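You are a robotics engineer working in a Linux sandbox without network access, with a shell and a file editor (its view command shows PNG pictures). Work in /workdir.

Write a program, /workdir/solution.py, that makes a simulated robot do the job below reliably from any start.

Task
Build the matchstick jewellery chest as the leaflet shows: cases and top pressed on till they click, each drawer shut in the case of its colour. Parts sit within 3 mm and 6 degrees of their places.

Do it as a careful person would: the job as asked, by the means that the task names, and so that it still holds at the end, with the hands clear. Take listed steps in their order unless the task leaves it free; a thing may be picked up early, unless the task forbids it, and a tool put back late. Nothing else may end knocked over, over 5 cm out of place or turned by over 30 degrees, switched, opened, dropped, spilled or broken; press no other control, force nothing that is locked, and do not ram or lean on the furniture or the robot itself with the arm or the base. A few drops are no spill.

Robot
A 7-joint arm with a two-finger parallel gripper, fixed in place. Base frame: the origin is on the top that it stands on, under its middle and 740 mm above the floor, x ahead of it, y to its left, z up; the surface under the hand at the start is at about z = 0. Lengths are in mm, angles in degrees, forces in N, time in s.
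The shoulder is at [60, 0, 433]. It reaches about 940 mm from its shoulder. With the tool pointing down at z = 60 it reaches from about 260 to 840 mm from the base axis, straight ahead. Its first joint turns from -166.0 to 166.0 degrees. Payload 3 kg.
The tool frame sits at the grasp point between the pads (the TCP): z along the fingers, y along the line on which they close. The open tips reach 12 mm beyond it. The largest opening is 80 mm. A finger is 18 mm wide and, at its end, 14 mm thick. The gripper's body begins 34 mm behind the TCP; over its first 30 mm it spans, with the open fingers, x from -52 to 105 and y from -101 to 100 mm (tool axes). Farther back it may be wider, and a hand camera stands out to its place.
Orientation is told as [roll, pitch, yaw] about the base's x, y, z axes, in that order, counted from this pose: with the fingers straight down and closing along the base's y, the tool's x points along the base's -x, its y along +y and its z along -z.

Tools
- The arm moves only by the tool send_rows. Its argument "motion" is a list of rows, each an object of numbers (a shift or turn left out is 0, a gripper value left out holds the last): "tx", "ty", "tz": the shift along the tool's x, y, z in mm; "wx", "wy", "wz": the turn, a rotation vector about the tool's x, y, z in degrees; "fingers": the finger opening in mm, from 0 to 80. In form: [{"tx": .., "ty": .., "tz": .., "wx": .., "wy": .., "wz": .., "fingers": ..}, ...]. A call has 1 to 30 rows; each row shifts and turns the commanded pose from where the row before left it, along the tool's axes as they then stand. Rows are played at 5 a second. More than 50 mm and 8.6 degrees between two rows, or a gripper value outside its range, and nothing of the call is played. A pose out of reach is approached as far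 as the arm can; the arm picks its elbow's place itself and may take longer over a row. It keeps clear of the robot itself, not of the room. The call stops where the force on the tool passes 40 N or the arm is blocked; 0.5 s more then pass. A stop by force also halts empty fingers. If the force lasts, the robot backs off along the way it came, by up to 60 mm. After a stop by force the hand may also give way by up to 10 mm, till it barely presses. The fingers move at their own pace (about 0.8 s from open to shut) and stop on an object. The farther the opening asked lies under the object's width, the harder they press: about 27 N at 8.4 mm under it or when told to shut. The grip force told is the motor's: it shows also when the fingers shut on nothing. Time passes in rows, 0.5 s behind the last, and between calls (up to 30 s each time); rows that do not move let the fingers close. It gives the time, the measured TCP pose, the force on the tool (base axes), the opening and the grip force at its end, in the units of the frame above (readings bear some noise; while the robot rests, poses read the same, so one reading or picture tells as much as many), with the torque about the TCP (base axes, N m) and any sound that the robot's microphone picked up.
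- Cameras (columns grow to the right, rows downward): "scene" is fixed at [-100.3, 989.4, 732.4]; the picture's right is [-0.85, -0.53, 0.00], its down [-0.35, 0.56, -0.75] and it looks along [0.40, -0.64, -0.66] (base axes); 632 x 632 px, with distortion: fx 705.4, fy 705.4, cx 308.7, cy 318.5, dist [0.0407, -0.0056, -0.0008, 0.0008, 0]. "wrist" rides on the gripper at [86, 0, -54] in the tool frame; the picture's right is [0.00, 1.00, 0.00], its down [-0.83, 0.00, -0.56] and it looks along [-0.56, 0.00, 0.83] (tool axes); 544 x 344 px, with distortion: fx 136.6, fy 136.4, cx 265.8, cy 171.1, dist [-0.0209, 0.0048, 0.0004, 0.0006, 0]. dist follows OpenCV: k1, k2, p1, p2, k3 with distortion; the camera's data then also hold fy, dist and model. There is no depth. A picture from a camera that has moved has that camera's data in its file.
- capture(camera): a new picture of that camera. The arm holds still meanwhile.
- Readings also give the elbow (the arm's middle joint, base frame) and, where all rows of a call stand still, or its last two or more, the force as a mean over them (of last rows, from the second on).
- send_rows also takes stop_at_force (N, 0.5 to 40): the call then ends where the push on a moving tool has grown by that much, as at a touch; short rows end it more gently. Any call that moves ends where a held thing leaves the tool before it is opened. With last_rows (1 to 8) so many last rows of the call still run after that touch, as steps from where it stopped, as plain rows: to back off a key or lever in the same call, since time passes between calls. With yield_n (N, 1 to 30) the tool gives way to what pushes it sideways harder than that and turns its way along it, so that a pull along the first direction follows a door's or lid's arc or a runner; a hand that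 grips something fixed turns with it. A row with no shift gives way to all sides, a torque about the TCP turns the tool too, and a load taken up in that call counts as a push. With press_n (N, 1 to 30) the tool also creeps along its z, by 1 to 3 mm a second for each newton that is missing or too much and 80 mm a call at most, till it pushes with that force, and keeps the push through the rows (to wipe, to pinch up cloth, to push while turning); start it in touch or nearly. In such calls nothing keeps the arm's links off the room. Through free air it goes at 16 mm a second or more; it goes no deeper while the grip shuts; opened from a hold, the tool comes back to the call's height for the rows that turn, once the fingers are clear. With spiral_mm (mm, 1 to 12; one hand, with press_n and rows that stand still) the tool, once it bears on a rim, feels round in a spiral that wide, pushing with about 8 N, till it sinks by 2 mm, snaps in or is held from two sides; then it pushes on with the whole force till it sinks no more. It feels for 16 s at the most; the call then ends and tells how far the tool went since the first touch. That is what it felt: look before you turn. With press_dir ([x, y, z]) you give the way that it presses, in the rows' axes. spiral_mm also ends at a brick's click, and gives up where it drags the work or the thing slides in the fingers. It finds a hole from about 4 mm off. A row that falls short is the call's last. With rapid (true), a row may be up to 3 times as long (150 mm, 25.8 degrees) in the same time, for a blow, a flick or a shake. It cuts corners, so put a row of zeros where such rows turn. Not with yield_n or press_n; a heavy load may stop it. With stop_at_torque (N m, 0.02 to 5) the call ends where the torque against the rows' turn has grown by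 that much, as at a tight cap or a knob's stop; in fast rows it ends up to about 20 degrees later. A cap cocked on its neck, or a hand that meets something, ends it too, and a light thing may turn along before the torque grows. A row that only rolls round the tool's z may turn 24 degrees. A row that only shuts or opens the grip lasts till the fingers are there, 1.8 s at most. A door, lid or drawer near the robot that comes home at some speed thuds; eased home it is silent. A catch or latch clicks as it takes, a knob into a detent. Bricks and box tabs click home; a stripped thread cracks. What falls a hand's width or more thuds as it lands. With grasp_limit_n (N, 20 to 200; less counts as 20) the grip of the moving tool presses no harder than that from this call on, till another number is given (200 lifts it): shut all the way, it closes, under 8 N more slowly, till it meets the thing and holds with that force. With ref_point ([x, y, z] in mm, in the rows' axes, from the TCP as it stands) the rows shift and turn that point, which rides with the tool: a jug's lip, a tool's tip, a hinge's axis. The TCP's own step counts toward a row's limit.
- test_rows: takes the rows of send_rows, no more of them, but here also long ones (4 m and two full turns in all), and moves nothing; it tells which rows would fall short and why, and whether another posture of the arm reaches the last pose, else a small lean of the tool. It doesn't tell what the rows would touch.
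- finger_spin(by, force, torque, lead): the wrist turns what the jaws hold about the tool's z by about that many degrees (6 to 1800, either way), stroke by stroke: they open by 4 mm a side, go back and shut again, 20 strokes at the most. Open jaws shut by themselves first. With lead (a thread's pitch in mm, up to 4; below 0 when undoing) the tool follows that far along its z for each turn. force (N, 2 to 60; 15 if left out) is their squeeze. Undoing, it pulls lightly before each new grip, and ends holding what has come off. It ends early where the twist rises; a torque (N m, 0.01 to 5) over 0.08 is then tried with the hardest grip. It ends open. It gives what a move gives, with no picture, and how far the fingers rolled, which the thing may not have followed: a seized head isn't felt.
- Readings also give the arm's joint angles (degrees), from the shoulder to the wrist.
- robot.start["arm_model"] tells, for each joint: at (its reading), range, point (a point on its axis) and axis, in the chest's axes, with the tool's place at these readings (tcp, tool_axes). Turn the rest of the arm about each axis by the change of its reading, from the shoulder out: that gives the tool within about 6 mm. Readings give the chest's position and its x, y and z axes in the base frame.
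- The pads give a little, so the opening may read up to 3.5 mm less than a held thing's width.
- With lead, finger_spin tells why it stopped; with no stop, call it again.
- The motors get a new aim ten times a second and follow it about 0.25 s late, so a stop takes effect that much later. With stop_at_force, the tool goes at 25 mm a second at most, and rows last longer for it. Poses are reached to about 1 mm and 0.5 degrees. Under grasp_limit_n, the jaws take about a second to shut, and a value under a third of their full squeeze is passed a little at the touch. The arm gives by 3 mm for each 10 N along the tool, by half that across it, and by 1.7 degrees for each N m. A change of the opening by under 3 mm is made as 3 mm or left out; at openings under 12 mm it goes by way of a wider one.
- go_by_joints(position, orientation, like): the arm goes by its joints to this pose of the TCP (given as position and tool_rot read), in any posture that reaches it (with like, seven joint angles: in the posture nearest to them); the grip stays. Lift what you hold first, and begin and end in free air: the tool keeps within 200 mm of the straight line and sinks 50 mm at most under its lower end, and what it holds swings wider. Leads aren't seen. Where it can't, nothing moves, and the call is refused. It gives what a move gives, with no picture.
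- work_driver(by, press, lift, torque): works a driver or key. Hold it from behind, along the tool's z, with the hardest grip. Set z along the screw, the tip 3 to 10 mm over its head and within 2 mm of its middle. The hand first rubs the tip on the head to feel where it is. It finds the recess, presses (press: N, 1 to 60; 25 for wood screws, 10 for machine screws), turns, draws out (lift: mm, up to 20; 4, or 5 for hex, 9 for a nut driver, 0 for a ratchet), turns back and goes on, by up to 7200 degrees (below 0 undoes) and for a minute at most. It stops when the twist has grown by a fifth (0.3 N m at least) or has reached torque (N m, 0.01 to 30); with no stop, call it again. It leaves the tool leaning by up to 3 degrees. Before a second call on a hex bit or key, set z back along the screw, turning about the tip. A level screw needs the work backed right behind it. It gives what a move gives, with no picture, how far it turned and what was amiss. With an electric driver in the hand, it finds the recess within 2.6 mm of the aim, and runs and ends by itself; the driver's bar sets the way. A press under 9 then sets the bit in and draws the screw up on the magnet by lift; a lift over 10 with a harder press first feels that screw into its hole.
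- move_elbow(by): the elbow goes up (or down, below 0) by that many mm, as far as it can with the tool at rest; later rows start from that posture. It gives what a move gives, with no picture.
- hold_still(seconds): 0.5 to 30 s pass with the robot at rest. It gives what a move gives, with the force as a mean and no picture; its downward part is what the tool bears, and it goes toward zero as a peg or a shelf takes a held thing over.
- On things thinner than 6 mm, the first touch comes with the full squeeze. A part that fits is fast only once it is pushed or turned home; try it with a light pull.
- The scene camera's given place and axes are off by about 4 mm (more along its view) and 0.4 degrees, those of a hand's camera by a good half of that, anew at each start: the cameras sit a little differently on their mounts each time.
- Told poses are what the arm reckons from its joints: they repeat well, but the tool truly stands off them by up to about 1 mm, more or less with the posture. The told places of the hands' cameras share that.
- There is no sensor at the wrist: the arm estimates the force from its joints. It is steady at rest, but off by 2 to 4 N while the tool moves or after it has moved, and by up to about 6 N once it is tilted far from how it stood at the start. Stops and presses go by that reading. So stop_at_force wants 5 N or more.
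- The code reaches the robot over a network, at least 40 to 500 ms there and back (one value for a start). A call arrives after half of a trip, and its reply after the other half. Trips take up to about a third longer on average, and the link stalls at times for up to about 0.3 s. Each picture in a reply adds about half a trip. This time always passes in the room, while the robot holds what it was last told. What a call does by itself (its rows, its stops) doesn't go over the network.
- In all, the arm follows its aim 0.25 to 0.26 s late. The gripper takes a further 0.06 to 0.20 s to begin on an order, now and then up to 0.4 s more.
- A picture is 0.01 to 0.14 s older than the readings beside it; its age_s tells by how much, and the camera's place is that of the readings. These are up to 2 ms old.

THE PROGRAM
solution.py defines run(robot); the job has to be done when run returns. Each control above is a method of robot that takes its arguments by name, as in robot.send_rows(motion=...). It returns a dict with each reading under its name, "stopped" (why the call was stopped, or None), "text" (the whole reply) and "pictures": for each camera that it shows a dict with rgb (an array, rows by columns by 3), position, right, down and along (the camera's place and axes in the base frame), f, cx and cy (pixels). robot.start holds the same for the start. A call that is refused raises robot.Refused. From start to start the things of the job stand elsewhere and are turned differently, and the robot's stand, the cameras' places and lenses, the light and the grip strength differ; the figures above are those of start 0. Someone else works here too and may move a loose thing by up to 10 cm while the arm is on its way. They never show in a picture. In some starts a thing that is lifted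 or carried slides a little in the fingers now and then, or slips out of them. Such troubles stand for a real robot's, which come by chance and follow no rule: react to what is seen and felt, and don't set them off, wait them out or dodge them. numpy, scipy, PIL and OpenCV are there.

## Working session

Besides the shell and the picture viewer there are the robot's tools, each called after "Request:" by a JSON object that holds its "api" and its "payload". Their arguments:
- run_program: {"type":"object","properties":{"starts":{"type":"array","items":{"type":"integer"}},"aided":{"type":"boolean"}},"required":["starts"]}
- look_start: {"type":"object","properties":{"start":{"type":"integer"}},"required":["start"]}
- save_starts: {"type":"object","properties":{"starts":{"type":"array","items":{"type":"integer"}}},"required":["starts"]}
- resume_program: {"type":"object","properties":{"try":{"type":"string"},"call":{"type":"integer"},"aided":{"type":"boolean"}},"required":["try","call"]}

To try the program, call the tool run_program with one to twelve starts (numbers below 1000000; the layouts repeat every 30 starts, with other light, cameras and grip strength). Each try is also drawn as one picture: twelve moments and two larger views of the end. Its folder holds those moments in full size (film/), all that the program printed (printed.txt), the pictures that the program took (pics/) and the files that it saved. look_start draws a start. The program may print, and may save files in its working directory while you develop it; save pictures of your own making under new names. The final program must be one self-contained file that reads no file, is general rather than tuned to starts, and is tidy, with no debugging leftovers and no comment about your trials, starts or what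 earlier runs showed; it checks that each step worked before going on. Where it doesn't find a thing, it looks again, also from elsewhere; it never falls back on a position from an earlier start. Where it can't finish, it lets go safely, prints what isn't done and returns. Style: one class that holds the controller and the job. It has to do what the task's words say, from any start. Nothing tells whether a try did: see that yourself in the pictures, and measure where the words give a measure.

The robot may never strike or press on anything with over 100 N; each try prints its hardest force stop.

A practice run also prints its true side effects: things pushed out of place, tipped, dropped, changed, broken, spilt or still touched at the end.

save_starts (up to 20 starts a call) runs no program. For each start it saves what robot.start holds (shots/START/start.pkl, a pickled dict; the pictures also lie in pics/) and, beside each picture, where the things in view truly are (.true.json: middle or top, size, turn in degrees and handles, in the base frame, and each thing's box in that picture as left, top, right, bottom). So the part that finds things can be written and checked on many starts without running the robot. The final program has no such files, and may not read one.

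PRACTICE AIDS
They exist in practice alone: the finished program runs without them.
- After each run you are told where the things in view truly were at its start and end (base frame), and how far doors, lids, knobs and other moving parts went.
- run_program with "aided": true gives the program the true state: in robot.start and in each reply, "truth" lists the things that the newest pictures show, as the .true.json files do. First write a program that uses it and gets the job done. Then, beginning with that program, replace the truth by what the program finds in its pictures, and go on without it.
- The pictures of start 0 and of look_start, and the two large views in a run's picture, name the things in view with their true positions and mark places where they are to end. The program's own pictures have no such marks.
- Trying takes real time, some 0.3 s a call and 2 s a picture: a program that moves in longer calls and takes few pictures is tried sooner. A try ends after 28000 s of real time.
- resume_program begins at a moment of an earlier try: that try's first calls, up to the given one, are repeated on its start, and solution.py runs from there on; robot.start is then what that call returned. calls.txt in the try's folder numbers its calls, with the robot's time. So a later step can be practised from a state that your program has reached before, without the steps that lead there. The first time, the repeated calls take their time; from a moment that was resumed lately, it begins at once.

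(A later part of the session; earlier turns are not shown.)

```bash
cd /workdir/dev/v2; sed -n 1,520p job.py
```

```text
HERE = np.eye(4)
BOARD_TOP = 27
SEATS = {'foot': frame()}
SEATS.update({c + ' case': frame((0, 0, 14.2 + 30 * k)) for k, c in enumerate(COLOURS)})
SEATS['top'] = frame((0, 0, 134.2))
SEATS.update({c + ' drawer': frame((-2.5, 0, 21.4 + 30 * k)) for k, c in enumerate(COLOURS)})
SEATS.update({'mirror': frame((19.8, 0, 141.8)), 'left cone': frame((-11.4, 27, 149)),
              'right cone': frame((-11.4, -27, 149))})
BOUNDS = {'foot': ((-45, 45), (-52, 52), (0, 18)), 'case': ((-29, 29), (-29, 29), (0, 34)),
          'top': ((-29, 29), (-42, 42), (0, 25)), 'drawer': ((-40, 26), (-23, 23), (0, 19)),
          'mirror': ((-3, 3), (-28, 28), (0, 66)), 'cone': ((-8.5, 8.5), (-8.5, 8.5), (0, 35))}
WIDTHS = {'case': 58, 'top': 58, 'drawer': 46, 'mirror': 56, 'cone': 17}
DEPTHS = {'case': 4, 'top': 4, 'mirror': 7, 'cone': 10}
TUMBLES = {'case': ((90, 0), (-90, 0), (180, 0), (0, 90)), 'top': ((180, 0),), 'drawer': ((-90, 0), (180, 0), (0, 90)),
           'mirror': ((90, 0), (-90, 0)), 'cone': ((90, 0), (104, 0))}
GRIPS = {'case': (0, {0: 0, 180: 1}, {(0, 0, 21): 0, (-10, 0, 21): 1, (10, 0, 21): 1}),
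         'top': (0, {90: 0, -90: 0}, {(0, 0, 7): 0, (0, -14, 7): 1, (0, 14, 7): 1, (0, -28, 7): 2, (0, 28, 7): 2}),
         'drawer': (0, {0: 0, 180: 0}, {(-2, 0, 10): 0, (-13, 0, 10): 0.5, (9, 0, 10): 0.5}),
         'mirror': (15, {0: 0, 180: 2}, {(0, 0, 42): 0, (0, 0, 55): 1}),
         'cone': (40, {180: 0}, {(-1.5, 0, 6): 0})}
FRONTS = {'case': (-29, (2.5, 4.5, 16, 19, 22), 90), 'mirror': (-3, (55, 58, 35, 40, 45), 180)}
DRAWER_GRIP = tool((-25, 0, 16.5), 180, 60)
HAND = [box((-21, 21), (-101, 101), (-100, -34)), box((-54, -20), (-17, 17), (-84, -46)),
        box((-13.5, 13.5), (-22, 22), (-13, 13), frame((92, 0, -64.5), pitch=-34)),
        box((20, 95), (-12, 12), (-125, -72)), box((-50, 50), (-92, 50), (-160, -100)),
        box((-58, 58), (-58, 58), (-265, -150))]
CAMERA = np.array([86, 0, -54])


def kind(name):
    return name.split()[-1]


def corners(name, pose):
    return moved(pose, MODELS[name]['edges'][:, 0])


def resting(name, pitch=0, roll=0):
    """The part lying on level 0 with the given tilts, its middle over the origin."""
    pose = frame(pitch=pitch, roll=roll)
    return shifted(pose, -np.r_[moved(pose, MODELS[name]['middle'])[:2], corners(name, pose)[:, 2].min()])


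def twins(name, pose, yaws=range(0, 360, 30)):
    return [pose @ frame(yaw=yaw) for yaw in yaws] if kind(name) == 'cone' else [pose]


def room_for(name, pose, boxes):
    return gaps(*box(*BOUNDS[kind(name)], pose), *map(np.array, zip(*boxes))).min()


def tilt(pose):
    return np.degrees(np.arccos(np.clip(pose[2, 2], -1, 1)))


def apart(a, b):
    return norm(a[:3, 3] - b[:3, 3]) + norm(turn_between(a, b))


def front_shade(view, name, pose):
    """Brightness of the middle of a part's front over that of its rim: low at an opening or glass, 0.8 if unseen."""
    origin, (x, heights, _) = view['place'][:3, 3], FRONTS[kind(name)]
    points = moved(pose, np.array(list(itertools.product([x], range(-18, 19, 3), heights))))
    rays, distance, pixels = unit(points - origin), norm(points - origin, axis=1), project(view, points)
    if ((rays @ pose[:3, 0] < distance / 750) | (cast(view['others'], origin, rays)[0] < distance) | ~within(view, pixels)).any():
        return 0.8
    shades = cv2.remap(view['rgb'], pixels[None].astype(np.float32), None, cv2.INTER_LINEAR).reshape(-1, 5, 3) + 5
    return shades[:, 2:].mean() / shades[:, :2].mean()


def facing(views, name, pose):
    """An upright case or mirror, turned if the pictures show that its front is on another side."""
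    if kind(name) not in FRONTS or tilt(pose) > 45:
        return pose
    turns = [pose @ frame(yaw=yaw) for yaw in range(0, 360, FRONTS[kind(name)][2])]
    return min(turns, key=lambda turn: sum(front_shade(view, name, turn) for view in views))


def fingertips(pose, opening):
    """The height of the lowest point of the fingers."""
    return moved(pose, np.array(list(itertools.product((-9, 9), (-opening / 2 - 14, opening / 2 + 14), (12,)))))[:, 2].min()


class ChestBuilder:
    def __init__(self, robot):
        self.robot = robot
        self.random = np.random.default_rng(0)
        self.loose, self.lost = {}, {}
        self.built = ['foot']
        self.foot = self.board = self.holder = None
        self.held = self.in_hand = None
        self.mount = np.eye(4)
        self.failed_grips = []
        self.shoulder = np.add(robot.start['chest position'], robot.start['arm_model']['point'][1])
        self.note(robot.start)
        self.aim = self.pose

    # ---- the arm

    def note(self, reply):
        roll, pitch, yaw = reply['tool_rot']
        self.pose = tool(reply['position'], yaw, pitch, roll)
        self.force = np.array(reply['ft_force'])
        self.opening = reply['opening']
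        self.joints = np.array(reply['joint angles'])
        return reply

    def play(self, rows, **options):
        for first in range(0, len(rows), 30):
            reply = self.note(self.robot.send_rows(motion=rows[first:first + 30], **options))
            cut_short = reply['stopped'] or 'out of reach' in reply['text']
            if cut_short:
                self.aim = self.pose
            if self.held and self.opening < WIDTHS[kind(self.held)] - 4:
                raise RuntimeError(f'the {self.held} slipped out of the fingers')
            if cut_short:
                raise RuntimeError('the arm was stopped on its way')
        return reply

    def follow(self, legs, **options):
        """Moves through free air along legs of poses, the first of which is where the arm is aimed now."""
        rows = [row for poses in legs for row in rows_through(poses) + [{}]]
        self.aim = legs[-1][-1]
        reply = self.play(rows + [{}], **options)
        self.aim = blend(self.aim, self.pose, [0.3 if apart(self.aim, self.pose) < 3 else 1])[0]
        return reply

    def move(self, goal, step=15, **options):
        count = max(1, norm(goal[:3, 3] - self.aim[:3, 3]) / step, norm(turn_between(self.aim, goal)) / 8)
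        return self.follow([blend(self.aim, goal, np.linspace(0, 1, int(np.ceil(count)) + 1))], **options)

    def settle(self, goal, within=0.45):
        for _ in range(3):
            self.move(goal, 6)
            if np.abs(goal - self.pose)[:3, 3].max() < within and norm(turn_between(self.pose, goal)) < 0.5:
                break

    def nudge(self, by):
        """Shifts the aim a little, also against something in the way."""
        start, self.aim = self.aim, shifted(self.aim, by)
        return self.play(rows_through([start, self.aim]))

    def fingers(self, opening):
        return self.play([{'fingers': float(opening)}])

    def wrists(self, poses):
        axis = poses[:, :3, 2]
        flange = poses[:, :3, 3] - 207 * axis
        side = self.shoulder + (0, 0, 290) + (flange - self.shoulder) * (0.3, 0.3, 0) - flange
        return flange + 88 * unit(side - axis * (side * axis).sum(1, keepdims=True))

    def stretch(self, poses):
        return norm(self.wrists(poses) - self.shoulder, axis=1)

    def angles(self, pose):
        """Yaw, pitch and roll, and how far the yaw lies from the middle of the wrist's range."""
        turn = pose @ DOWN
        yaw, pitch, roll = np.degrees(np.arctan2([turn[1, 0], -turn[2, 0], turn[2, 1]], [turn[0, 0], norm(turn[2, 1:3]), turn[2, 2]]))
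        x, y, _ = pose[:3, 3] - 207 * pose[:3, 2] - self.shoulder
        middle = np.degrees(np.arctan2(y, x)) + 45
        wound = (yaw - middle + 180) % 360 - 180
        return middle + wound, pitch, roll, abs(wound)

    # ---- keeping clear

    def places(self):
        return {**self.loose, **{name: self.foot @ SEATS[name] for name in self.built}}

    def boxes(self, skip=None):
        bounds = {**BOUNDS, 'top': (*BOUNDS['top'][:2], (0, 15))} if 'top' in self.built else BOUNDS
        return [box(*bounds[kind(name)], pose) for name, pose in self.places().items() if name != skip]

    def obstacles(self, skip=None):
        board = self.board
        fixed = [box((-120, 180), (-340, 340), (-60, 0), board), box((-2000, 2000), (-2000, 2000), (-90, -27), board),
                 box((-57, 57), (-64, 64), (0, 10), board),
                 box((0, 60), (-400, 400), (0, 400), board @ frame((197, 0, -27), pitch=36)),
                 box((-200, 152), (-133, 218), (0, 103))]
        if self.holder is not None and skip != 'mirror':
            fixed.append(box((-10, 10), (-34, 34), (0, 10), self.holder))
        return fixed + self.boxes(skip)

    def clearance(self, poses, obstacles, opening, load=()):
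        """For each pose and obstacle, the gap to the hand and its load, up to 20 mm."""
        solids = HAND + list(load)
        for side, (z, thick) in itertools.product((-1, 1), (((-4, 12), 15), ((-12, -4), 21), ((-34, -12), 27))):
            solids.append(box((-9, 9), (side * opening / 2, side * (opening / 2 + thick)), z))
        wrists = np.tile(np.eye(4), (len(poses), 1, 1, 1))
        wrists[:, 0, :3, 3] = self.wrists(poses)
        mine = np.concatenate([poses[:, None] @ np.array([s[0] for s in solids]), wrists], 1)
        halves = np.array([s[1] for s in solids] + [(58, 58, 58)])
        others, sizes = (np.array(column) for column in zip(*obstacles))
        inside = np.einsum('psok,okl->psol', mine[:, :, None, :3, 3] - others[:, :3, 3], others[:, :3, :3])
        result = (np.abs(inside) - sizes).max(-1) - norm(halves, axis=1)[:, None]
        p, s, o = np.nonzero(result < 20)
        result[p, s, o] = gaps(mine[p, s], halves[s], others[o], sizes[o])
        return np.minimum(result.min(1), 20)

    def comfort(self, poses, opening, skip=None):
        """How well hand and arm fit at these poses: under 0 they do not, 1 is ample."""
        poses = np.array(poses)
        free, stretch = self.clearance(poses, self.obstacles(skip), opening).min(0), self.stretch(poses)
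        _, pitch, _, wound = self.angles(poses[0])
        return min(1, free[:2].min() - 0.3, (free[2:].min() - 1.5) / 4, (stretch.min() - 230) / 50,
                   (714 - stretch.max()) / 8, (155 - wound) / 10, (86 - abs(pitch)) / 4)

    @staticmethod
    def poses_of(states):
        poses = np.tile(np.eye(4), (len(states), 1, 1))
        poses[:, :3, 3] = states[:, :3]
        poses[:, :3, :3] = Rotation.from_euler('ZYX', states[:, 3:], degrees=True).as_matrix()
        return poses @ DOWN

    def sweep(self, a, b, step=25, turn=8):
        count = max(1, norm((b - a)[:3]) / step, np.abs(b - a)[3:].sum() / turn)
        return self.poses_of(np.linspace(a, b, int(np.ceil(count)) + 1))

    def plan(self, goal, room, sway, flare):
        """A low, short way to goal as a list of states: x, y, z, yaw, pitch, roll."""
        ends = np.array([self.aim, goal])
        first, last = (np.r_[pose[:3, 3], self.angles(pose)[:3]] for pose in ends)
        obstacles = self.obstacles() + [box((-120, 180), (-340, 340), (0, 55 if self.lost else 22), self.board)]
        load = [box(*BOUNDS[kind(self.held)], self.in_hand)] if self.held else []
        end_gaps, end_stretch = self.clearance(ends, obstacles, self.opening, load), self.stretch(ends)

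        def free(poses):
            away, stretch = norm(poses[:, None, :3, 3] - ends[:, :3, 3], axis=2), self.stretch(poses)
            wanted = np.minimum(15, (end_gaps - 1.5 + flare * away[..., None]).min(1))
            return ((stretch > np.minimum(room, (end_stretch - 15 + 0.1 * away).min(1))) & (stretch < 716)
                    & (self.clearance(poses, obstacles, self.opening, load) > wanted).all(1))

        def passable(a, b):
            return free(self.sweep(a, b, 12, 5)).all()

        if passable(first, last):
            return [first, last]
        draw = self.random
        spread = moved(self.board, draw.uniform((-170, -340, 40), (180, 340, 330), (5000, 3)))
        turns = first[3:] + np.clip(draw.uniform(-0.2, 1.2, (5000, 1)), 0, 1) * (last - first)[3:]
        turns += draw.normal(0, (sway, sway / 2, 0), turns.shape)
        near = [end + draw.normal(0, reach, (150, 6)) * (1, 1, 1, sway / 60, sway / 120, 0)
                for end in (first, last) for reach in (15, 40)]
        states = np.concatenate([np.c_[spread, turns], *near])
        states = np.r_[[first, last], states[free(self.poses_of(states))]]
        lengths, neighbours = cKDTree(states).query(states, min(24, len(states)))
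        i, j = np.repeat(np.arange(len(states)), neighbours.shape[1]), neighbours.ravel()
        u, v, z = moved(inv(self.board), states[:, :3]).T
        toll = 1 + bool(self.held) * (np.abs(z) / 100 + 2 * ((u < -90) | (u > 150) | (np.abs(v) > 310)))
        costs = 1 + lengths.ravel() * (toll[i] + toll[j])
        for _ in range(80):
            graph = csr_matrix((costs, (i, j)), (len(states), len(states)))
            previous = dijkstra(graph, directed=False, indices=1, return_predecessors=True)[1]
            if previous[0] < 0:
                return None
            way = [0]
            while way[-1] != 1:
                way.append(previous[way[-1]])
            blocked = [(a, b) for a, b in zip(way, way[1:]) if not passable(states[a], states[b])]
            for a, b in blocked:
                costs[(i == a) & (j == b) | (i == b) & (j == a)] = np.inf
            if not blocked:
                route = [0]
                while route[-1] != 1:
                    route.append(next(k for k in way[::-1] if passable(states[route[-1]], states[k])))
                return list(states[route])
        return None

    def travel(self, goal):
        """Goes to goal round everything that is known, and tells whether there was a way."""
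        for limits in ((290, 0, 0.3), (290, 15, 0.2), (290, 25, 0.1), (330, 30, 0.1), (270, 40, 0.05), (250, 50, 0)):
            route = self.plan(goal, *limits)
            if route is None:
                continue
            legs = list(zip(route, route[1:]))
            trial = [row for a, b in legs for row in rows_through(self.sweep(a, b, 150, 30))]
            if 'fall short' not in self.robot.test_rows(motion=trial[:30])['text']:
                self.follow([self.sweep(a, b) for a, b in legs])
                if abs(self.joints[2]) > 12:
                    self.note(self.robot.move_elbow(by=300))
                    self.aim = self.pose
                return True
        return False

    # ---- seeing

    def picture(self):
        view = develop(self.robot.capture(camera='wrist')['pictures']['wrist'])
        return self.mounted({**view, 'hand': self.pose, 'fingers': (hand(self.opening), self.pose)})

    def mounted(self, view):
        return {**view, 'place': view['hand'] @ self.mount @ inv(view['hand']) @ view['place']}

    def setting(self, view, *names):
        """The view, told of all known bodies but those named."""
        places = {**self.places(), 'cleats': self.board, 'holder': self.holder}
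        if self.held:
            places[self.held] = view['hand'] @ self.in_hand
        others = [(MODELS[name], pose) for name, pose in places.items() if pose is not None and name not in names]
        others.append(view['fingers'])
        return among(view, others + [(MODELS['board'], self.board)] * ('board' not in names), others)

    def find_board(self):
        nest = joined((MODELS['cleats'], HERE), (MODELS['foot'], HERE))
        whole = joined((nest, HERE), (MODELS['board'], HERE))
        shot = self.robot.start['pictures']['scene']
        for _ in range(3):
            view = among(develop(shot), [])
            places = np.mgrid[-900:900:10, -900:900:10, BOARD_TOP:BOARD_TOP + 1].reshape(3, -1).T
            seeds = spread_over(colourful(view, places[norm(places, axis=1) < 900], 15), [HERE], 15)
            nests = [search(view, nest, pose, pose, (4, 4, 0, 0, 0, 5), 7, 2)['pose'] for pose in hunt(view, nest, seeds, 5, 6)]
            poses = [pose @ frame(yaw=yaw) for pose in nests for yaw in (0, 90, 180, 270)]
            best = max((search(view, whole, pose, pose, (4, 4, 0, 0, 0, 1.5), 10, 2) for pose in poses), key=score)
            if best['support'] > 0.36:
                self.board = self.foot = best['pose']
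                return whole
            self.move(shifted(frame(yaw=-25) @ self.aim, (0, 0, 40)))
            shot = self.robot.capture(camera='scene')['pictures']['scene']
        raise RuntimeError('the work board is not in sight')

    def calibrate(self, whole):
        """Finds the board exactly, and how the hand's camera sits on its mount."""
        views = []
        for yaw, pitch, x, z in ((0, 0, -20, 130), (-30, 25, 20, 90), (45, 0, 0, 85), (120, 0, 0, 85), (180, 45, 0, 85)):
            if self.travel(self.board @ tool((x, 0, z), yaw, pitch)):
                view = self.picture()
                views.append({**view, 'others': [view['fingers']]})
                if len(views) == 1:
                    rough = search(views[0], whole, self.board, self.board, (10, 10, 3, 0, 0, 1), 16)['pose']
                    self.board = self.foot = frame((*rough[:2, 3], BOARD_TOP), heading(rough))
        fit = refine(views, whole, self.board, self.board, (4, 4, 0.7, 0, 0, 1), self.board, (8, 6, 4, 3, 2, 2),
                     mount=(2.5, 2.5, 2.5, 0.3, 0.3, 0.3))
        if len(views) < 3 or fit['support'] < 0.25:
            raise RuntimeError('the foot is not seen clearly')
        self.board = self.foot = fit['pose']
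        self.mount = fit['mount']
        return [self.mounted(view) for view in views[::-1]]

    def plain(self, view, name, pose):
        """Whether the picture would show the part well if it lay at pose."""
        origin, points = view['place'][:3, 3], corners(name, pose)
        distance = norm(points - origin, axis=1)
        unhidden = cast(view['others'], origin, unit(points - origin))[0] > distance - 8
        return (unhidden & within(view, project(view, points), 6) & (distance < 330)).mean() > 0.8

    def locate(self, views, name, pose):
        """Fits a resting part to the first picture, then to all that show it; gives a rating (0 for none) and the pose."""
        model = MODELS[name]
        level = frame(moved(pose, model['middle']), heading(pose))
        spread = (3, 3, 0.3, 0, 0, 0 if kind(name) == 'cone' and tilt(pose) < 45 else 5)
        pose = search(views[0], model, pose, level, spread, 7, 2)['pose']
        views = views[:1] + [view for view in views[1:] if self.plain(view, name, pose)]
        pose = facing(views, name, pose)
        fit = refine(views, model, pose, level, spread, pose, (4, 3, 2))
        looks = {other: np.mean([resemblance(view, MODELS[other], fit['pose'][None]) for view in views])
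                 for other in SEATS if kind(other) == kind(name)}
        rating = looks[name] + fit['support']
        likely = looks[name] >= max(0.55, *looks.values()) and rating > (0.88 if name in ('top', 'mirror') else 0.98)
        return rating * likely, fit['pose']

    def candidates(self, view, name, tumbled):
        rests = [resting(name, *tilts) for tilts in ((0, 0), *TUMBLES[kind(name)] * tumbled)]
        grid = np.mgrid[-330:180:6, -540:540:6, 0:1].reshape(3, -1).T
        on_board = (np.abs(grid - (30, 0, 0)) < (150, 340, 1)).all(1)
        grid[~on_board, 2] = -BOARD_TOP
        places = moved(self.board, grid[on_board | tumbled])
        places = places[norm(places[:, :2] - view['place'][:2, 3], axis=1) < 1.2 * (view['place'][2, 3] - BOARD_TOP)]
        seeds = np.concatenate([spread_over(colourful(view, places + rise, 7) - rise, [rest], 15) for rest in rests
                                for rise in [moved(rest, MODELS[name]['middle'])]])
        poses = hunt(view, MODELS[name], seeds, 3, 4)
        if kind(name) == 'case':
            poses = [min((pose @ frame(yaw=yaw) for yaw in (0, 90, 180, 270)[:4 if tilt(pose) < 45 else 1]),
                         key=lambda pose: norm(turn_between(pose, self.lost[name]))) for pose in poses]
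        if kind(name) in ('mirror', 'top'):
            poses += [pose @ frame(yaw=180) for pose in poses[:1] if tilt(pose) < 45]
        return [pose for k, pose in enumerate(poses) if all(apart(pose, other) > 8 for other in poses[:k])]

    def find(self, views, names, tumbled=False):
        """Looks for missing parts in the first picture, and takes the finds that all pictures bear out best."""
        names = [name for name in names if name in self.lost]
        views = [self.setting(view) for view in views if names]
        finds = [(*self.locate(views, name, pose), name) for name in names for pose in self.candidates(views[0], name, tumbled)]
        for rating, pose, name in sorted(finds, key=lambda find: -find[0]):
            if rating and name in self.lost and room_for(name, pose, self.boxes()) > -5:
                self.loose[name] = pose
                del self.lost[name]
                if name == 'mirror' and self.holder is None:
                    self.holder = pose

    def survey(self, view, target=None):
        """Checks that the loose parts which the picture shows still lie where they did."""
        for name, pose in list(self.loose.items()):
            near = self.setting(view, name)
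            if name == target:
                there, self.loose[name] = self.locate([near], name, pose)
            else:
                there = not self.plain(near, name, pose) or resemblance(near, MODELS[name], pose[None])[0] > 0.4
            if not there:
                self.lost[name] = self.loose.pop(name)

    def look_down_on(self, spot):
        poses = [tool((0, 0, 0), heading(self.board) + yaw, pitch) for yaw in (0, 180, 90, -90) for pitch in (14, 0)]
        poses.sort(key=lambda pose: abs(self.angles(shifted(pose, spot))[0] - self.angles(self.pose)[0]))
        for height, pose in itertools.product((190, 250, 330), poses):
            pose = shifted(pose, np.r_[spot[:2], BOARD_TOP + height] - pose[:3, :3] @ CAMERA)
            if self.comfort([pose], self.opening + 25) > 0.9 and self.travel(pose):
                return self.picture()
        return None

    def look_for(self, names, tumbled=True):
        """Looks from one place after another until the named parts are found."""
        spots = [(70, 0), (130, -260), (-60, -230), (-40, 260), (120, 200), (-70, 0), (30, -130), (30, 130)]
        if tumbled:
            spots += [(-210, v) for v in (0, 220, -220)] + [(30, 430), (30, -430)]
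        spots = list(moved(self.board, np.c_[spots, np.zeros(len(spots))]))
        if tumbled and names[0] in self.lost:
            last = self.lost[names[0]][:3, 3]
            spots = sorted([last] + spots, key=lambda spot: norm((spot - last)[:2]))
        views = []
        for spot in spots:
            view = self.look_down_on(spot) if self.lost.keys() & names else None
            if view:
                views = [view, *views[:3]]
                self.survey(view)
                self.find(views, names, tumbled)

    def take_stock(self, views):
        """Finds all parts on the board, the cones last as bits of the others may look like them."""
        for v in (-220, 220):
            view = self.look_down_on(moved(self.board, np.array([30, v, 0])))
            views = [view] + views if view else views
        for names in (list(SEATS)[1:-2], list(SEATS)[-2:]):
            for first in range(len(views)):
                self.find(views[first:] + views[:first], names)
            self.look_for(names, tumbled=False)

    def see_held(self, view):
        """Finds how the held part sits in the fingers, where it may have slid and swung."""
        view, model = self.setting(view, self.held), MODELS[self.held]
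        about, pose = frame(self.pose[:3, 3], heading(self.pose)), self.pose @ self.in_hand
        steady = search(view, model, pose, about, (0.8, 0.8, 0.3, 0.2, 0.4, 0.3), 5, 2)
        slid = search(view, model, pose, about, (3, 0.8, 6, 0.2, 8, 0.3), 20, 8)
        if apart(slid['pose'], steady['pose']) > 3 or slid['support'] < 0.3:
            slid = max(slid, search(view, model, slid['pose'], about, (3, 0.8, 4, 0.2, 6, 0.3), 12, 8), key=score)
        fit = slid if slid['score'] > max(1.1 * steady['score'], steady['score'] + 1) else steady
        self.in_hand = inv(self.pose) @ fit['pose']
        return fit is steady

    def see_chest(self, view):
        """Finds the chest in its cleats, and gives its pose, which is not kept if it leans."""
        names = [name for name in self.built if kind(name) in ('foot', 'case', 'top')]
        view, model = self.setting(view, *names), joined(*((MODELS[name], SEATS[name]) for name in names))
        level = frame((*self.foot[:2, 3], self.board[2, 3]), heading(self.foot))
        upright = search(view, model, level, level, (1, 1, 0.4, 0.08, 0.08, 1), 6, 2)
        leaning = search(view, model, level, level, (2, 2, 2, 2, 3, 2), 14, 3)
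        if leaning['score'] > 1.15 * upright['score'] + 2:
            return leaning['pose']
        self.foot = upright['pose']
        return self.foot

    def see_both(self):
        """Looks at the held part and the chest; tells whether the one sits as it did and the other stands upright."""
        view = self.picture()
        steady = self.see_held(view)
        return tilt(self.see_chest(view)) < 1 and steady

    def see_placed(self, name):
        """Where a part that was put on the chest lies, counted from its seat."""
        view = self.picture()
        seat = self.see_chest(view) @ SEATS[name]
        view, model, spread = self.setting(view, name), MODELS[name], (1, 1, 2, 1, 1, 1)
        if kind(name) == 'drawer':
            model, spread = shape(model['solids'][-1]), (6, 0.5, 0.3, 0, 0, 0)
        if kind(name) == 'cone':
            spread = (1.5, 1.5, 1, 0, 0, 0)
        fit = search(view, model, seat, seat, spread, 12, 4)
        if fit['support'] < 0.2 or resemblance(view, model, fit['pose'][None])[0] < 0.3:
            return None
        return inv(seat) @ fit['pose']

    # ---- taking and putting down

    @staticmethod
    def span(name):
        return WIDTHS[kind(name)] + 13

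    def hover(self, name, pose, grasp):
        return shifted(grasp, (0, 0, corners(name, pose)[:, 2].max() + 9 - fingertips(grasp, self.span(name))))

    def fits_at(self, name, pose, grasp):
        return self.comfort(blend(grasp, self.hover(name, pose, grasp), (0, 0.33, 0.67, 1)), self.span(name), name)

    def fits_seat(self, name, grip):
        seat = self.foot @ SEATS[name]
        if kind(name) == 'drawer':
            return self.comfort([seat @ frame((x, 0, 0)) @ grip for x in (-24, -50, -75)], self.span(name), name)
        return self.comfort([shifted(seat @ grip, (0, 0, z)) for z in (0, 25)], self.span(name), name)

    def grips(self, name, pose):
        """Ways to hold the part where it lies, as (cost, pose, grip, lean), with the grip in the part's frame."""
        ideal, yaws, anchors = GRIPS[kind(name)]
        floor = corners(name, pose)[:, 2].min()
        for twin, yaw, anchor, pitch in itertools.product(twins(name, pose), yaws, anchors, range(-180, 180, 10)):
            for lean in (0, 7, -7, 13, -13) if kind(name) == 'case' else (0,):
                grasp = twin @ tool(anchor, yaw, ideal + pitch, lean)
                if -grasp[2, 2] > 0.5 and abs(grasp[2, 1]) < 0.3:
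                    clear = 1.5 if corners(name, pose)[:, 2].max() - floor < 10 else 3
                    grasp[2, 3] += max(0, floor + clear - fingertips(grasp, self.span(name)))
                    cost = abs(pitch) / 25 + yaws[yaw] + anchors[anchor] + abs(lean) / 3
                    yield cost, twin, inv(twin) @ grasp @ frame(roll=lean), frame(roll=-lean)

    def choose_grip(self, name, usable, options=None):
        """The best way to take a loose part with a grip that usable rates above 0."""
        best, least = None, np.inf
        for cost, pose, grip, lean in sorted(options or self.grips(name, self.loose[name]), key=lambda option: option[0]):
            if cost >= least:
                break
            cost += 3 * sum(apart(pose @ grip, failed) < 15 for failed in self.failed_grips)
            cost += abs(self.angles(pose @ grip)[3]) / 400
            comfort = self.fits_at(name, pose, pose @ grip @ lean)
            comfort = min(comfort, usable(grip)) if comfort > 0 else 0
```

```bash
cd /workdir/dev/v2; sed -n 520,769p job.py
```

```text
            comfort = min(comfort, usable(grip)) if comfort > 0 else 0
            if comfort > 0 and cost + 3 * (1 - comfort) < least:
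                best, least = (pose, grip, lean), cost + 3 * (1 - comfort)
        return best

    def final_grip(self, name):
        options = None
        if kind(name) == 'drawer':
            if tilt(self.loose[name]) > 10:
                return None
            options = [(0, self.loose[name], DRAWER_GRIP, HERE)]
        return self.choose_grip(name, lambda grip: self.fits_seat(name, grip), options)

    def take(self, name, choice):
        """Takes the part in the chosen way. Gives False if a closer look shows that it lies otherwise."""
        self.loose[name], grip, lean = choice
        expected = self.loose[name]
        self.failed_grips.append(expected @ grip)
        if not self.travel(self.hover(name, expected, expected @ grip @ lean)):
            return False
        self.fingers(self.span(name))
        view = self.picture()
        self.survey(view, name)
        self.find([view], self.lost)
        self.failed_grips.pop()
        pose = self.loose.get(name)
        if pose is None or apart(pose, expected) > 12 or self.fits_at(name, pose, pose @ grip @ lean) <= 0:
            return False
        grasp = pose @ grip @ lean
        hover = self.hover(name, pose, grasp)
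        self.failed_grips.append(pose @ grip)
        self.move(hover)
        self.move(shifted(grasp, (0, 0, 3)), 5, stop_at_force=9)
        self.settle(grasp, 0.6)
        self.fingers(0)
        if abs(self.opening - WIDTHS[kind(name)]) > 3:
            self.fingers(self.span(name))
            self.move(hover, 5)
            self.lost[name] = self.loose.pop(name)
            return False
        self.failed_grips.pop()
        self.held, self.in_hand = name, shifted(inv(grip), (inv(self.pose) @ grasp)[:3, 3] * (1, 0, 1))
        del self.loose[name]
        self.move(hover, 5)
        return True

    def holding_at(self, place):
        return place @ inv(self.in_hand)

    def let_go(self):
        name, self.held = self.held, None
        self.fingers(self.span(name))

    def free_place(self, name, grip):
        """A free place on the board to stand the part on with this grip, and to take it from for its seat."""
        final = DRAWER_GRIP if kind(name) == 'drawer' else min(self.grips(name, HERE), key=lambda option: option[0])[2]
        for u, v in itertools.product((-66, 0, 70), (150, 190, 230, 270, -150, -210, -270)):
            place = self.board @ frame((u, v, 0))
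            if (room_for(name, place, self.obstacles(name)[2:]) > 15
                    and min(self.fits_at(name, place, place @ grip), self.fits_at(name, place, place @ final)) > 0.7):
                return place
        return None

    def put_down(self):
        name = self.held
        for _ in range(4):
            place = self.free_place(name, inv(self.in_hand))
            if place is None or not self.travel(self.hover(name, place, self.holding_at(place))):
                break
            view = self.picture()
            steady = self.see_held(view)
            self.survey(view)
            self.find([view], self.lost)
            again = self.free_place(name, inv(self.in_hand))
            if again is not None and apart(again, place) < 1:
                self.move(shifted(self.holding_at(place), (0, 0, 2 if steady else 4)), 6)
                self.move(shifted(self.holding_at(place), (0, 0, -0.5)), 2)
                self.loose[name] = place
                self.let_go()
                self.move(self.hover(name, place, self.pose))
                return
        raise RuntimeError(f'no room to put the {name} down')

    def fetch(self, name):
        """Gets the part into the hand, held as its seat needs it."""
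        for _ in range(8):
            self.look_for([name])
            if name in self.lost:
                raise RuntimeError(f'the {name} is not in sight')
            choice = self.final_grip(name)
            if choice:
                if self.take(name, choice):
                    return
                continue
            choice = self.choose_grip(name, lambda grip: self.free_place(name, grip) is not None)
            if not choice:
                break
            if self.take(name, choice):
                self.put_down()
        raise RuntimeError(f'no way to take the {name}')

    # ---- the job

    def line_up(self, name, offset):
        """Brings the held part to an offset from its seat, till a new look agrees."""
        for _ in range(4):
            if self.fits_seat(name, inv(self.in_hand)) <= 0:
                break
            self.settle(self.holding_at(self.foot @ SEATS[name] @ frame(offset)))
            if self.see_both():
                return
        raise RuntimeError(f'the {name} cannot be lined up with its seat')

    def bring(self, name, offset):
        if not self.travel(self.holding_at(self.foot @ SEATS[name] @ frame(offset))):
            raise RuntimeError(f'no way to the seat of the {name}')
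        self.see_both()

    def push_down(self, force, free):
        """Lowers the tool till it bears force more than free, and tells whether something clicked first."""
        for _ in range(24):
            if 'snap' in self.nudge((0, 0, -1.5))['text']:
                return True
            if self.force[2] - free > force:
                break
        return False

    def ease(self):
        self.nudge((0, 0, self.pose[2, 3] - self.aim[2, 3]))

    def lower_in(self, name):
        """Feels the held part into its seat, and tells whether it clicked there."""
        depth = DEPTHS[kind(name)]
        self.bring(name, (0, 0, depth + 22))
        step = 0.8 if name == 'mirror' else 1.4
        for x, y in ((0, 0), (0, 0), (1, 0), (-1, 0), (0, 1), (0, -1), (2, 0), (-2, 0), (1, 1), (-1, -1), (1, -1), (-1, 1)):
            self.line_up(name, (0, 0, depth + 4))
            goal = self.holding_at(self.foot @ SEATS[name] @ frame((step * x, step * y, 0)))
            self.settle(shifted(goal, (0, 0, depth + 1.5)))
            free = self.force[2]
            clicked = self.push_down(7, free)
            inside = self.pose[2, 3] - goal[2, 3] < 0.6 * depth
            if inside and not clicked and kind(name) in ('case', 'top'):
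                clicked = self.push_down(21, free)
            if inside or clicked:
                self.ease()
                return clicked
            self.move(shifted(self.pose, (0, 0, 4)), 4)
        raise RuntimeError(f'the {name} does not find its seat')

    def press_home(self, name):
        """Presses on the middle of a part with shut fingers, and tells whether it clicked."""
        over = self.foot @ SEATS[name] @ tool((0, 0, 54), heading(self.pose) - heading(self.foot))
        self.move(over)
        self.fingers(0)
        self.move(shifted(over, (0, 0, -3 if kind(name) == 'case' else -22)), 6)
        clicked = self.push_down(32, self.force[2])
        self.move(over, 6)
        self.fingers(self.span(name))
        return clicked

    def put_on(self, name):
        self.fetch(name)
        clicked = self.lower_in(name)
        self.let_go()
        self.built.append(name)
        self.move(self.hover(name, self.foot @ SEATS[name], self.pose), 8)
        if not clicked and kind(name) in ('case', 'top'):
            self.press_home(name)
        offset = self.see_placed(name)
        if not clicked and (offset is None or norm(offset[:3, 3]) > 3):
            self.built.remove(name)
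            self.lost[name] = self.foot @ SEATS[name]
            raise RuntimeError(f'the {name} is not on its seat')

    def shut(self, name):
        """Pushes a drawer by its knob till it is seen shut."""
        def knob(x, z=9.5):
            return self.foot @ SEATS[name] @ tool((x, 0, z), 180, 60)

        self.fingers(0)
        for stop in (-53.5, -52.5, -51.5):
            self.move(knob(-78), 10)
            self.move(knob(stop - 4), 3)
            self.settle(knob(stop))
            self.move(knob(-78, 15), 10)
            offset = self.see_placed(name)
            if offset is not None and offset[0, 3] > -1.3:
                return
        raise RuntimeError(f'the {name} does not shut')

    def feed(self, name, offset):
        """Moves the held drawer on to an offset from its seat, and tells whether it got there or pushed the chest."""
        self.move(self.holding_at(self.foot @ SEATS[name] @ frame(offset)), 2)
        view = self.picture()
        steady = self.see_held(view)
        reached = inv(self.see_chest(view) @ SEATS[name]) @ self.pose @ self.in_hand
        return steady and reached[0, 3] > offset[0] - 2.3

    def slide_in(self, name):
        self.fetch(name)
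        self.bring(name, (-72, 0, 8))
        for y, z in ((0, 1.3), (0, 1.9), (0, 1.3), (0.8, 1.3), (-0.8, 1.3), (0, 0.6), (0, 2.5)):
            self.line_up(name, (-56.5, y, z))
            self.settle(self.holding_at(self.foot @ SEATS[name] @ frame((-55, y, z))), 0.35)
            if self.feed(name, (-46.5, y, z)) and self.feed(name, (-40, y, z)):
                break
            self.draw_out(name)
        else:
            raise RuntimeError(f'the {name} does not go into its case')
        self.move(self.holding_at(self.foot @ SEATS[name] @ frame((-20, 0, 1))), 3)
        self.let_go()
        self.built.append(name)
        self.move(self.foot @ SEATS[name] @ tool((-78, 0, 12), 180, 60), 10)
        self.shut(name)

    def draw_out(self, name):
        depth = (inv(self.foot @ SEATS[name]) @ self.pose @ self.in_hand)[0, 3]
        self.move(shifted(self.pose, self.foot[:3, 0] * (-62 - depth)), 3)
        self.see_both()

    def recover(self):
        """Gets the hand free after something went wrong."""
        self.note(self.robot.hold_still(seconds=1))
        self.aim = self.pose
        if self.held and self.opening < WIDTHS[kind(self.held)] - 4:
            self.lost[self.held], self.held = self.pose @ self.in_hand, None
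        if self.held:
            self.put_down()
        else:
            self.fingers(min(80, self.opening + 13))
            self.move(shifted(self.pose, (0, 0, 35)), 8)

    def build(self):
        whole = self.find_board()
        self.lost = {name: self.board for name in list(SEATS)[1:]}
        self.take_stock(self.calibrate(whole))
        for name in list(SEATS)[1:]:
            for _ in range(5):
                try:
                    self.slide_in(name) if kind(name) == 'drawer' else self.put_on(name)
                    break
                except RuntimeError as trouble:
                    print(trouble)
                    self.recover()
                    if name in self.built:
                        break
            if name not in self.built and kind(name) in ('case', 'top'):
                break
        self.move(shifted(self.aim, (0, 0, 60)))
```

```bash
cd /workdir/dev/v2; cat spy.py; cat make.py; cat models.py; cat mkres.py; cat sv.py; cat ../logs.sh
```

```text
import pickle, traceback, time
LOG = open('log.txt', 'w')
np.set_printoptions(suppress=True, precision=1, linewidth=200)
def log(*a):
    LOG.write(' '.join(str(x) for x in a) + '\n'); LOG.flush()
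print = lambda *a: log('PRINT', *a)
KNOWN = ('time_s','position','tool_rot','ft_force','torque','opening','gripper_force','joint angles','elbow','joints allow','chest','mean force')
def extra(r): return [l for l in r['text'].split('\n') if not l.startswith(KNOWN)]
TRUE = {'foot': 'chest foot', 'top': 'chest top', 'mirror': 'little mirror', 'left cone': 'ring cone', 'right cone': 'ring cone'}
for c in COLOURS:
    TRUE[c + ' case'] = c + ' drawer case'; TRUE[c + ' drawer'] = c + ' little drawer'
def vec(T): return np.r_[T[:3, 3], turn_between(np.eye(4), T)]
class Spy:
    def __init__(s, robot): s.r = robot; s.start = robot.start; s.n = 0; s.truth = robot.start.get('truth', []); s.t = 0; s.shot = None
    def __getattr__(s, k):
        f = getattr(s.r, k)
        def g(**kw):
            r = f(**kw); s.n += 1; s.t = r.get('time_s', s.t)
            if r.get('truth') is not None: s.truth = r['truth']
            e = extra(r)
            if k == 'capture': s.shot = r['pictures'][kw['camera']]
            elif k == 'test_rows':
                if 'fall short' in r['text']: log('  #%d test' % s.n, r['text'][:150].replace('\n', ' '))
            elif e and not (k == 'move_elbow' and 'out of reach' in e[0]) and e != ['heard: snap']: log('  #%d %.0fs' % (s.n, s.t), k, r['position'], r['ft_force'], r['opening'], e)
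            return r
        return g
_search = search
FITS = []
def search(*a, **k):
    f = _search(*a, **k); FITS.append(f); return f
class Logged(ChestBuilder):
    nsnap = 0
    def state(self): return {k: (dict(v) if isinstance(v, dict) else list(v) if isinstance(v, list) else v) for k, v in self.__dict__.items() if k not in ('robot', 'random')}
    def picture(self):
        import inspect
        v = super().picture(); st = [f.function for f in inspect.stack()[1:7]]
        tag = next((f for f in st if f in ('calibrate', 'look_down_on', 'take', 'put_down', 'see_placed', 'line_up', 'bring', 'feed', 'slide_in')), st[0])
        c = dict(self.robot.shot); c['png'] = cv2.imencode('.png', c.pop('rgb'))[1].tobytes()
        pickle.dump(dict(self.state(), cam=c, truth=self.robot.truth, tag=tag, call=self.robot.n), open('snap_%03d_wrist_%s.pkl' % (self.nsnap, tag), 'wb')); self.nsnap += 1
        return v
    def err(self, name, pose):
        ts = [t for t in self.robot.truth if t['name'] == TRUE[name]]
        if not ts: return ''
        c = moved(pose, np.array(BOUNDS[kind(name)]).mean(1)); t = min(ts, key=lambda t: norm(c - t['centre']))
        d = (c - t['centre']) @ self.board[:3, :3]; a = 0 if kind(name) == 'cone' else (heading(pose) - t['yaw'] - 90 + 180) % 360 - 180
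        bad = norm(d) > 2.6 or abs(a) > 2.5 or abs(tilt(pose) - t['tilt']) > 2.5
        return ('BAD' if bad else 'err') + ' %s a%.0f t%.0f/%d' % (d, a, tilt(pose), t['tilt'])
    def calibrate(self, whole):
        r = super().calibrate(whole); log('mount', vec(self.mount).round(2).tolist(), 'board', self.board[:3, 3], '%.2f' % heading(self.board), self.err('foot', self.foot)); return r
    def find(self, views, names, tumbled=False):
        t = time.process_time(); before = list(self.lost); super().find(views, names, tumbled); t = time.process_time() - t
        for name in before:
            if name in self.loose:
                e = self.err(name, self.loose[name])
                if len(before) < 3 or e.startswith('BAD'): log('  FOUND', self.nsnap - 1, name, vec(inv(self.board) @ self.loose[name]), e, '%.0fs' % t)
        if set(names) & set(self.lost) and len(self.lost) < 4 and self.built[1:]: log('  missing', self.nsnap - 1, list(self.lost), '%.0fs' % t)
    def locate(self, views, name, pose):
        r = super().locate(views, name, pose); self.last_best = (r[0], FITS[-1]['support']); return r
    def survey(self, view, target=None):
        super().survey(view, target)
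        if target: log(' hover', self.nsnap - 1, target, '%.2f/%.2f' % self.last_best, target in self.loose and self.err(target, self.loose[target]), 'lost' * bool(self.lost), *self.lost)
    def see_held(self, view):
        FITS.clear(); old = self.in_hand; r = super().see_held(view); about = frame(self.pose[:3, 3], heading(self.pose))
        d = vec(inv(about) @ self.pose @ self.in_hand @ inv(old) @ inv(self.pose) @ about)
        log('  held' if r else '  SLID', self.nsnap - 1, d[[0, 1, 2, 4]], ' '.join('%.1f/%.2f' % (f['score'], f['support']) for f in FITS), self.err(self.held, self.pose @ self.in_hand)); return r
    def see_chest(self, view):
        FITS.clear(); old = self.foot; r = super().see_chest(view)
        log('  LEANS %.1f' % tilt(r) if r is not self.foot else '  chest', self.nsnap - 1, vec(inv(self.board) @ r)[[0, 1, 2, 5]], ' '.join('%.1f/%.2f' % (f['score'], f['support']) for f in FITS), self.err('foot', r) if r is not self.foot else ''); return r
    def feed(self, name, offset):
        f0 = self.force; r = super().feed(name, offset); log('  fed' if r else '  JAM', offset, vec(inv(self.foot @ SEATS[name]) @ self.pose @ self.in_hand)[:3], (self.force - f0) @ self.foot[:3, :3]); return r
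    def see_placed(self, name):
        r = super().see_placed(name); log('PLACED', name, self.nsnap - 1, r is not None and vec(r), '%.2f' % FITS[-1]['support'], self.err(name, self.foot @ SEATS[name]), '#%d t%.0f' % (self.robot.n, self.robot.t)); return r
    def push_down(self, force, free):
        r = super().push_down(force, free)
        if self.held: log('  pushed', r, vec(inv(self.foot @ SEATS[self.held]) @ self.pose @ self.in_hand)[:3], '%.0fN' % (self.force[2] - free))
        else: log('  PRESSED', r, '%.0fN' % (self.force[2] - free))
        return r
    def take(self, name, choice):
        log('take', name, choice[1][:3, 3], np.array(self.angles(choice[0] @ choice[1] @ choice[2])) - (heading(self.board), 0, 0, 0), '#%d t%.0f' % (self.robot.n, self.robot.t)); return super().take(name, choice)
    def travel(self, goal):
        t = time.process_time(); r = super().travel(goal); t = time.process_time() - t
        if t > 4 or abs(self.joints[2]) > 40 or not r: log('  travel', r, '%.1fs' % t, vec(inv(self.board) @ goal)[:3], self.joints.round())
        return r
def run(robot):
    try: Logged(Spy(robot)).build(); log('END cpu %.0f' % time.process_time())
    except Exception: log(traceback.format_exc())
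import json,sys,re
geo=open('geo.py').read(); vis=open('vis.py').read().split('\n',2)[2]; mod=open('models.py').read().split('\n',1)[1]
D=json.load(open('dims.json'))
out=geo+vis+'\n\n'+mod+'D.update(%r)\nMODELS = build(D)\n'%{k:round(v,2) for k,v in D.items()}+open('job.py').read()
open('lib.py','w').write(out)
open('/workdir/solution.py','w').write(out+''.join(open(f).read() for f in sys.argv[1:]))
from vis import *
D = dict(
 c_x=29., c_y=29., c_px=29., c_pf=29., c_py=29., c_pz0=27.3, c_pz1=30., c_t=24., c_tz=34., c_oy=24., c_oz0=7., c_oz1=27.2,
 d_y=23., d_b=26., d_f=-23., d_iy=20.3, d_ib=23.3, d_if=-20.3, d_z=19., d_fl=3., d_hf=-26.3, d_hz0=15.5, d_hz1=19., d_ff=-26., d_kr=5.7, d_kx0=30.5, d_kx1=39.5, d_kz=9.5,
 t_x=29., t_y=42., t_hx=29.2, t_hy=42.2, t_hz0=10.8, t_hz1=13.9, t_px=26., t_py=39., t_pz=14., t_s0=16., t_s1=23., t_sy=29., t_gx=-12., t_gy=27., t_gr=2.5, t_gz=25.,
 f_x=45., f_y=52., f_hx=45.2, f_hy=52.2, f_hz0=10.8, f_hz1=13.9, f_px=42., f_py=49., f_pz=14., f_t=24., f_tz=18.,
 k_x0=46.5, k_x1=56.5, k_xl=28., k_y0=53.5, k_y1=63.5, k_yl=26., k_z=10.,
 m_x=3., m_bz=65., m_y=28., m_hz0=62.5, m_hz1=66., m_gy=21., m_gz0=17., m_gz1=52., h_x=9., h_y=36., h_z=10.,
 o_r=8.5, o_z0=11., o_r1=8.5, o_r2=2.7, o_z1=35.,
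 b_0=-120., b_1=180., b_y=340.)
def build(D):
    class d: pass
    d.__dict__; [setattr(d, k, v) for k, v in D.items()]
    M = {}
    for c in COLOURS:
        M[c + ' case'] = shape(block('sticks', d.c_x, d.c_y, (0, d.c_pz0)), block('dark', (-d.c_x - .02, -20), d.c_oy, (d.c_oz0, d.c_pz0)),
                               block(c, d.c_x, d.c_y, (d.c_pz0, d.c_pz1)), block('wood', d.c_t, d.c_t, (d.c_pz1, d.c_tz)))
        M[c + ' drawer'] = shape(block('felt', (d.d_if, d.d_ib), d.d_iy, (0, d.d_fl)),
                                 *(block('pale', (d.d_f, d.d_b), (s * d.d_iy, s * d.d_y), (0, d.d_z)) for s in (-1, 1)),
                                 block('pale', (d.d_ib, d.d_b), d.d_iy, (0, d.d_z)), block('pale', (d.d_f, d.d_if), d.d_iy, (0, d.d_z)),
                                 block('sticks', (d.d_hf, d.d_f), d.d_y, (0, d.d_hz1 - 3)), block(c, (d.d_hf, d.d_f), d.d_y, (d.d_hz1 - 3, d.d_hz1)),
                                 turned(c, (d.d_kr, d.d_kr), (d.d_kx0, d.d_kx1), frame((0, 0, d.d_kz), pitch=-90), 12))
    M['top'] = shape(block('sticks', d.t_x, d.t_y, (0, d.t_hz0)), block('red', d.t_x, d.t_y, (d.t_hz0, d.t_hz1)), block('brown', d.t_px, d.t_py, (10, d.t_hz1 + .02)),
                     block('dark', (d.t_s0, d.t_s1), d.t_sy, (10, d.t_hz1 + .04)),
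                     *(turned('wood', (d.t_gr, d.t_gr), (10, d.t_gz), frame((d.t_gx, s * d.t_gy, 0)), 8) for s in (-1, 1)))
    M['foot'] = shape(block('sticks', d.f_x, d.f_y, (0, d.f_hz0)), block('red', d.f_x, d.f_y, (d.f_hz0, d.f_hz1)), block('brown', d.f_px, d.f_py, (10, d.f_hz1 + .02)),
                      block('wood', d.f_t, d.f_t, (10, d.f_tz)))
    M['cleats'] = shape(*(block('wood', (s * d.k_x0, s * d.k_x1), d.k_xl, (0, d.k_z)) for s in (-1, 1)),
                        *(block('wood', d.k_yl, (s * d.k_y0, s * d.k_y1), (0, d.k_z)) for s in (-1, 1)))
    M['mirror'] = shape(block('wood', (0, d.m_x), d.m_y, (0, d.m_bz)), block('wood', (-d.m_x, 0), d.m_y, (0, d.m_hz0)), block('red', (-d.m_x, -0.5), d.m_y, (d.m_hz0, d.m_hz1)),
                        block('glass', (-d.m_x - .02, 0), d.m_gy, (d.m_gz0, d.m_gz1)))
    M['holder'] = shape(block('wood', d.h_x, d.h_y, (0, d.h_z)))
    M['left cone'] = M['right cone'] = shape(turned('wood', (d.o_r, d.o_r), (0, d.o_z0)), turned('wood', (d.o_r, d.o_r2), (d.o_z0, d.o_z1)))
    M['board'] = shape(block('mat', (d.b_0, d.b_1), d.b_y, (-.02, 0)), block('sticks', (d.b_0, d.b_1), d.b_y, (-19, -.02)))
    return M
def hand(opening):
    S = [block('hand', (-60, 19), 104, (-100, -33))]
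    for s in (-1, 1):
        def ring(y0, y1, z):
            y0, y1 = sorted((s * (opening / 2 + y0), s * (opening / 2 + y1)))
            return np.array([(-9.5, y0, z), (9.5, y0, z), (9.5, y1, z), (-9.5, y1, z)], float)
        S += [prism('hand', ring(0, 15, -4), ring(0, 15, 12.5)), prism('hand', ring(14, 27, -18), ring(6, 15, -4)),
              prism('hand', ring(10, 27, -34), ring(10, 27, -18))]
    return shape(*S)
"""mkres.py RUN START K : writes res_state.py with the builder's state at snap K"""
import sys,glob,pickle,base64,zlib
f=sorted(glob.glob('/workdir/runs/%03d_start%s/snap_*.pkl'%(int(sys.argv[1]),sys.argv[2])))[int(sys.argv[3])]
s=pickle.load(open(f,'rb')); call=s.pop('call')
for k in ('cam','truth','tag','nsnap'): s.pop(k,None)
open('res_state.py','w').write('''
import base64, zlib
STATE = %r
def resumed(robot):
    b = Logged.__new__(Logged); b.__dict__.update(pickle.loads(zlib.decompress(base64.b64decode(STATE))))
    b.robot = Spy(robot); b.random = np.random.default_rng(0); b.robot.n = %d
    return b
'''%(base64.b64encode(zlib.compress(pickle.dumps(s))),call))
print(f,'call',call)
"""sv.py RUN START ks [cols scale overlay crop]: montage of snaps with the state's outlines"""
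import sys,glob,pickle,cv2,numpy as np
from lib import *
def snapfiles(run,start): return sorted(glob.glob('/workdir/runs/%03d_start%s/snap_*.pkl'%(int(run),start)))
def load(f):
    s=pickle.load(open(f,'rb')); c=s['cam']; c['rgb']=cv2.imdecode(np.frombuffer(c['png'],np.uint8),1)
    b=ChestBuilder.__new__(ChestBuilder); b.__dict__.update({k:v for k,v in s.items() if k not in('cam','truth','tag','call')}); b.random=np.random.default_rng(0)
    class R:
        def capture(self,camera): return {'pictures':{'wrist':c}}
    b.robot=R(); return b,b.picture(),s
def drawn(b,v,bodies,scale=2,gamma=0.75):
    im=cv2.resize((255*(np.clip(v['rgb'],0,255)/255)**gamma).astype(np.uint8),None,fx=scale,fy=scale,interpolation=cv2.INTER_CUBIC)
    for name,pose,col in bodies:
        w=b.setting(v,name)
        pts=outline(w,MODELS[name],pose,w['others'])[0]
        for x,y in project(v,pts): im[int(round((y+.5)*scale-.5)),int(round((x+.5)*scale-.5))]=col
    return im
def montage(ims,cols,path='/workdir/tmp/a.png'):
    while len(ims)%cols: ims.append(ims[0]*0)
    cv2.imwrite(path,np.vstack([np.hstack(ims[i:i+cols]) for i in range(0,len(ims),cols)])[...,::-1])
if __name__=='__main__':
    fs=snapfiles(*sys.argv[1:3]); a=sys.argv+[None]*5; ims=[]; sc=float(a[5] or 1)
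    for k in eval(sys.argv[3]):
        b,v,s=load(fs[k]); bodies=[]
        if a[6]=='1':
            bodies=[(n,p,(0,255,255)) for n,p in b.places().items()]+([(b.held,b.pose@b.in_hand,(255,0,255))] if b.held else [])
        im=drawn(b,v,bodies,sc)
        if a[7]: x0,y0,x1,y1=(int(t*sc) for t in eval(a[7])); im=im[y0:y1,x0:x1].copy()
        cv2.putText(im,'%d %s'%(k,s['tag']),(4,14),0,.5,(255,255,0),1); ims.append(im)
    montage(ims,int(a[4] or 2))
#!/bin/bash
# usage: logs.sh RUN [pattern to drop]
for d in /workdir/runs/$1_*; do echo == $(basename $d); grep -v -E "${2:-heard: snap|pushed True|foot now}" $d/log.txt | cut -c1-${3:-260}; done
```

Request:
{"api": "run_program", "payload": {"starts": [6], "aided": true}}

```text
start 6: the program ran to its end; ended at 750 s after 471 calls; force stops 0; side effects: none; picture: runs/027_start6/film.png
truly, at the start (base frame, mm): red little drawer middle [328.0, 180.0, 36.0], turned -90.0 degrees; green little drawer middle [228.0, 280.0, 36.0], turned -90.0 degrees; blue little drawer middle [228.0, 180.0, 36.0], turned -90.0 degrees; yellow little drawer middle [328.0, 280.0, 36.0], turned -90.0 degrees; little mirror middle [429.0, 425.0, 60.0], turned -90.0 degrees; ring cone middle [425.0, 175.0, 45.0], turned -90.0 degrees; ring cone middle [425.0, 120.0, 45.0], turned -90.0 degrees; red drawer case middle [237.0, 705.0, 44.0], turned -90.0 degrees; green drawer case middle [367.0, 585.0, 44.0], turned -90.0 degrees; blue drawer case middle [237.0, 585.0, 44.0], turned -90.0 degrees; yellow drawer case middle [367.0, 705.0, 44.0], turned -90.0 degrees; chest top middle [425.0, 265.0, 40.0], turned -90.0 degrees; chest foot middle [287.0, 425.0, 36.0], turned -90.0 degrees
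truly, at the end (base frame, mm): red little drawer middle [279.0, 426.0, 58.0], turned -90.0 degrees; green little drawer middle [279.0, 425.0, 88.0], turned -90.0 degrees; blue little drawer middle [279.0, 425.0, 118.0], turned -90.0 degrees; yellow little drawer middle [279.0, 425.0, 148.0], turned -90.0 degrees; little mirror middle [306.0, 425.0, 202.0], turned -90.0 degrees; ring cone middle [276.0, 452.0, 194.0], turned -30.0 degrees; ring cone middle [276.0, 398.0, 194.0], turned -20.0 degrees; red drawer case middle [287.0, 425.0, 58.0], turned -90.0 degrees; green drawer case middle [287.0, 425.0, 88.0], turned -90.0 degrees; blue drawer case middle [287.0, 425.0, 118.0], turned -90.0 degrees; yellow drawer case middle [287.0, 425.0, 148.0], turned -90.0 degrees; chest top middle [287.0, 425.0, 174.0], turned -90.0 degrees; chest foot middle [287.0, 425.0, 36.0], turned -90.0 degrees; drawer work board middle [317.0, 425.0, 19.0], turned -90.0 degrees; jewellery chest leaflet middle [593.0, 424.0, 133.0], turned -90.0 degrees
```

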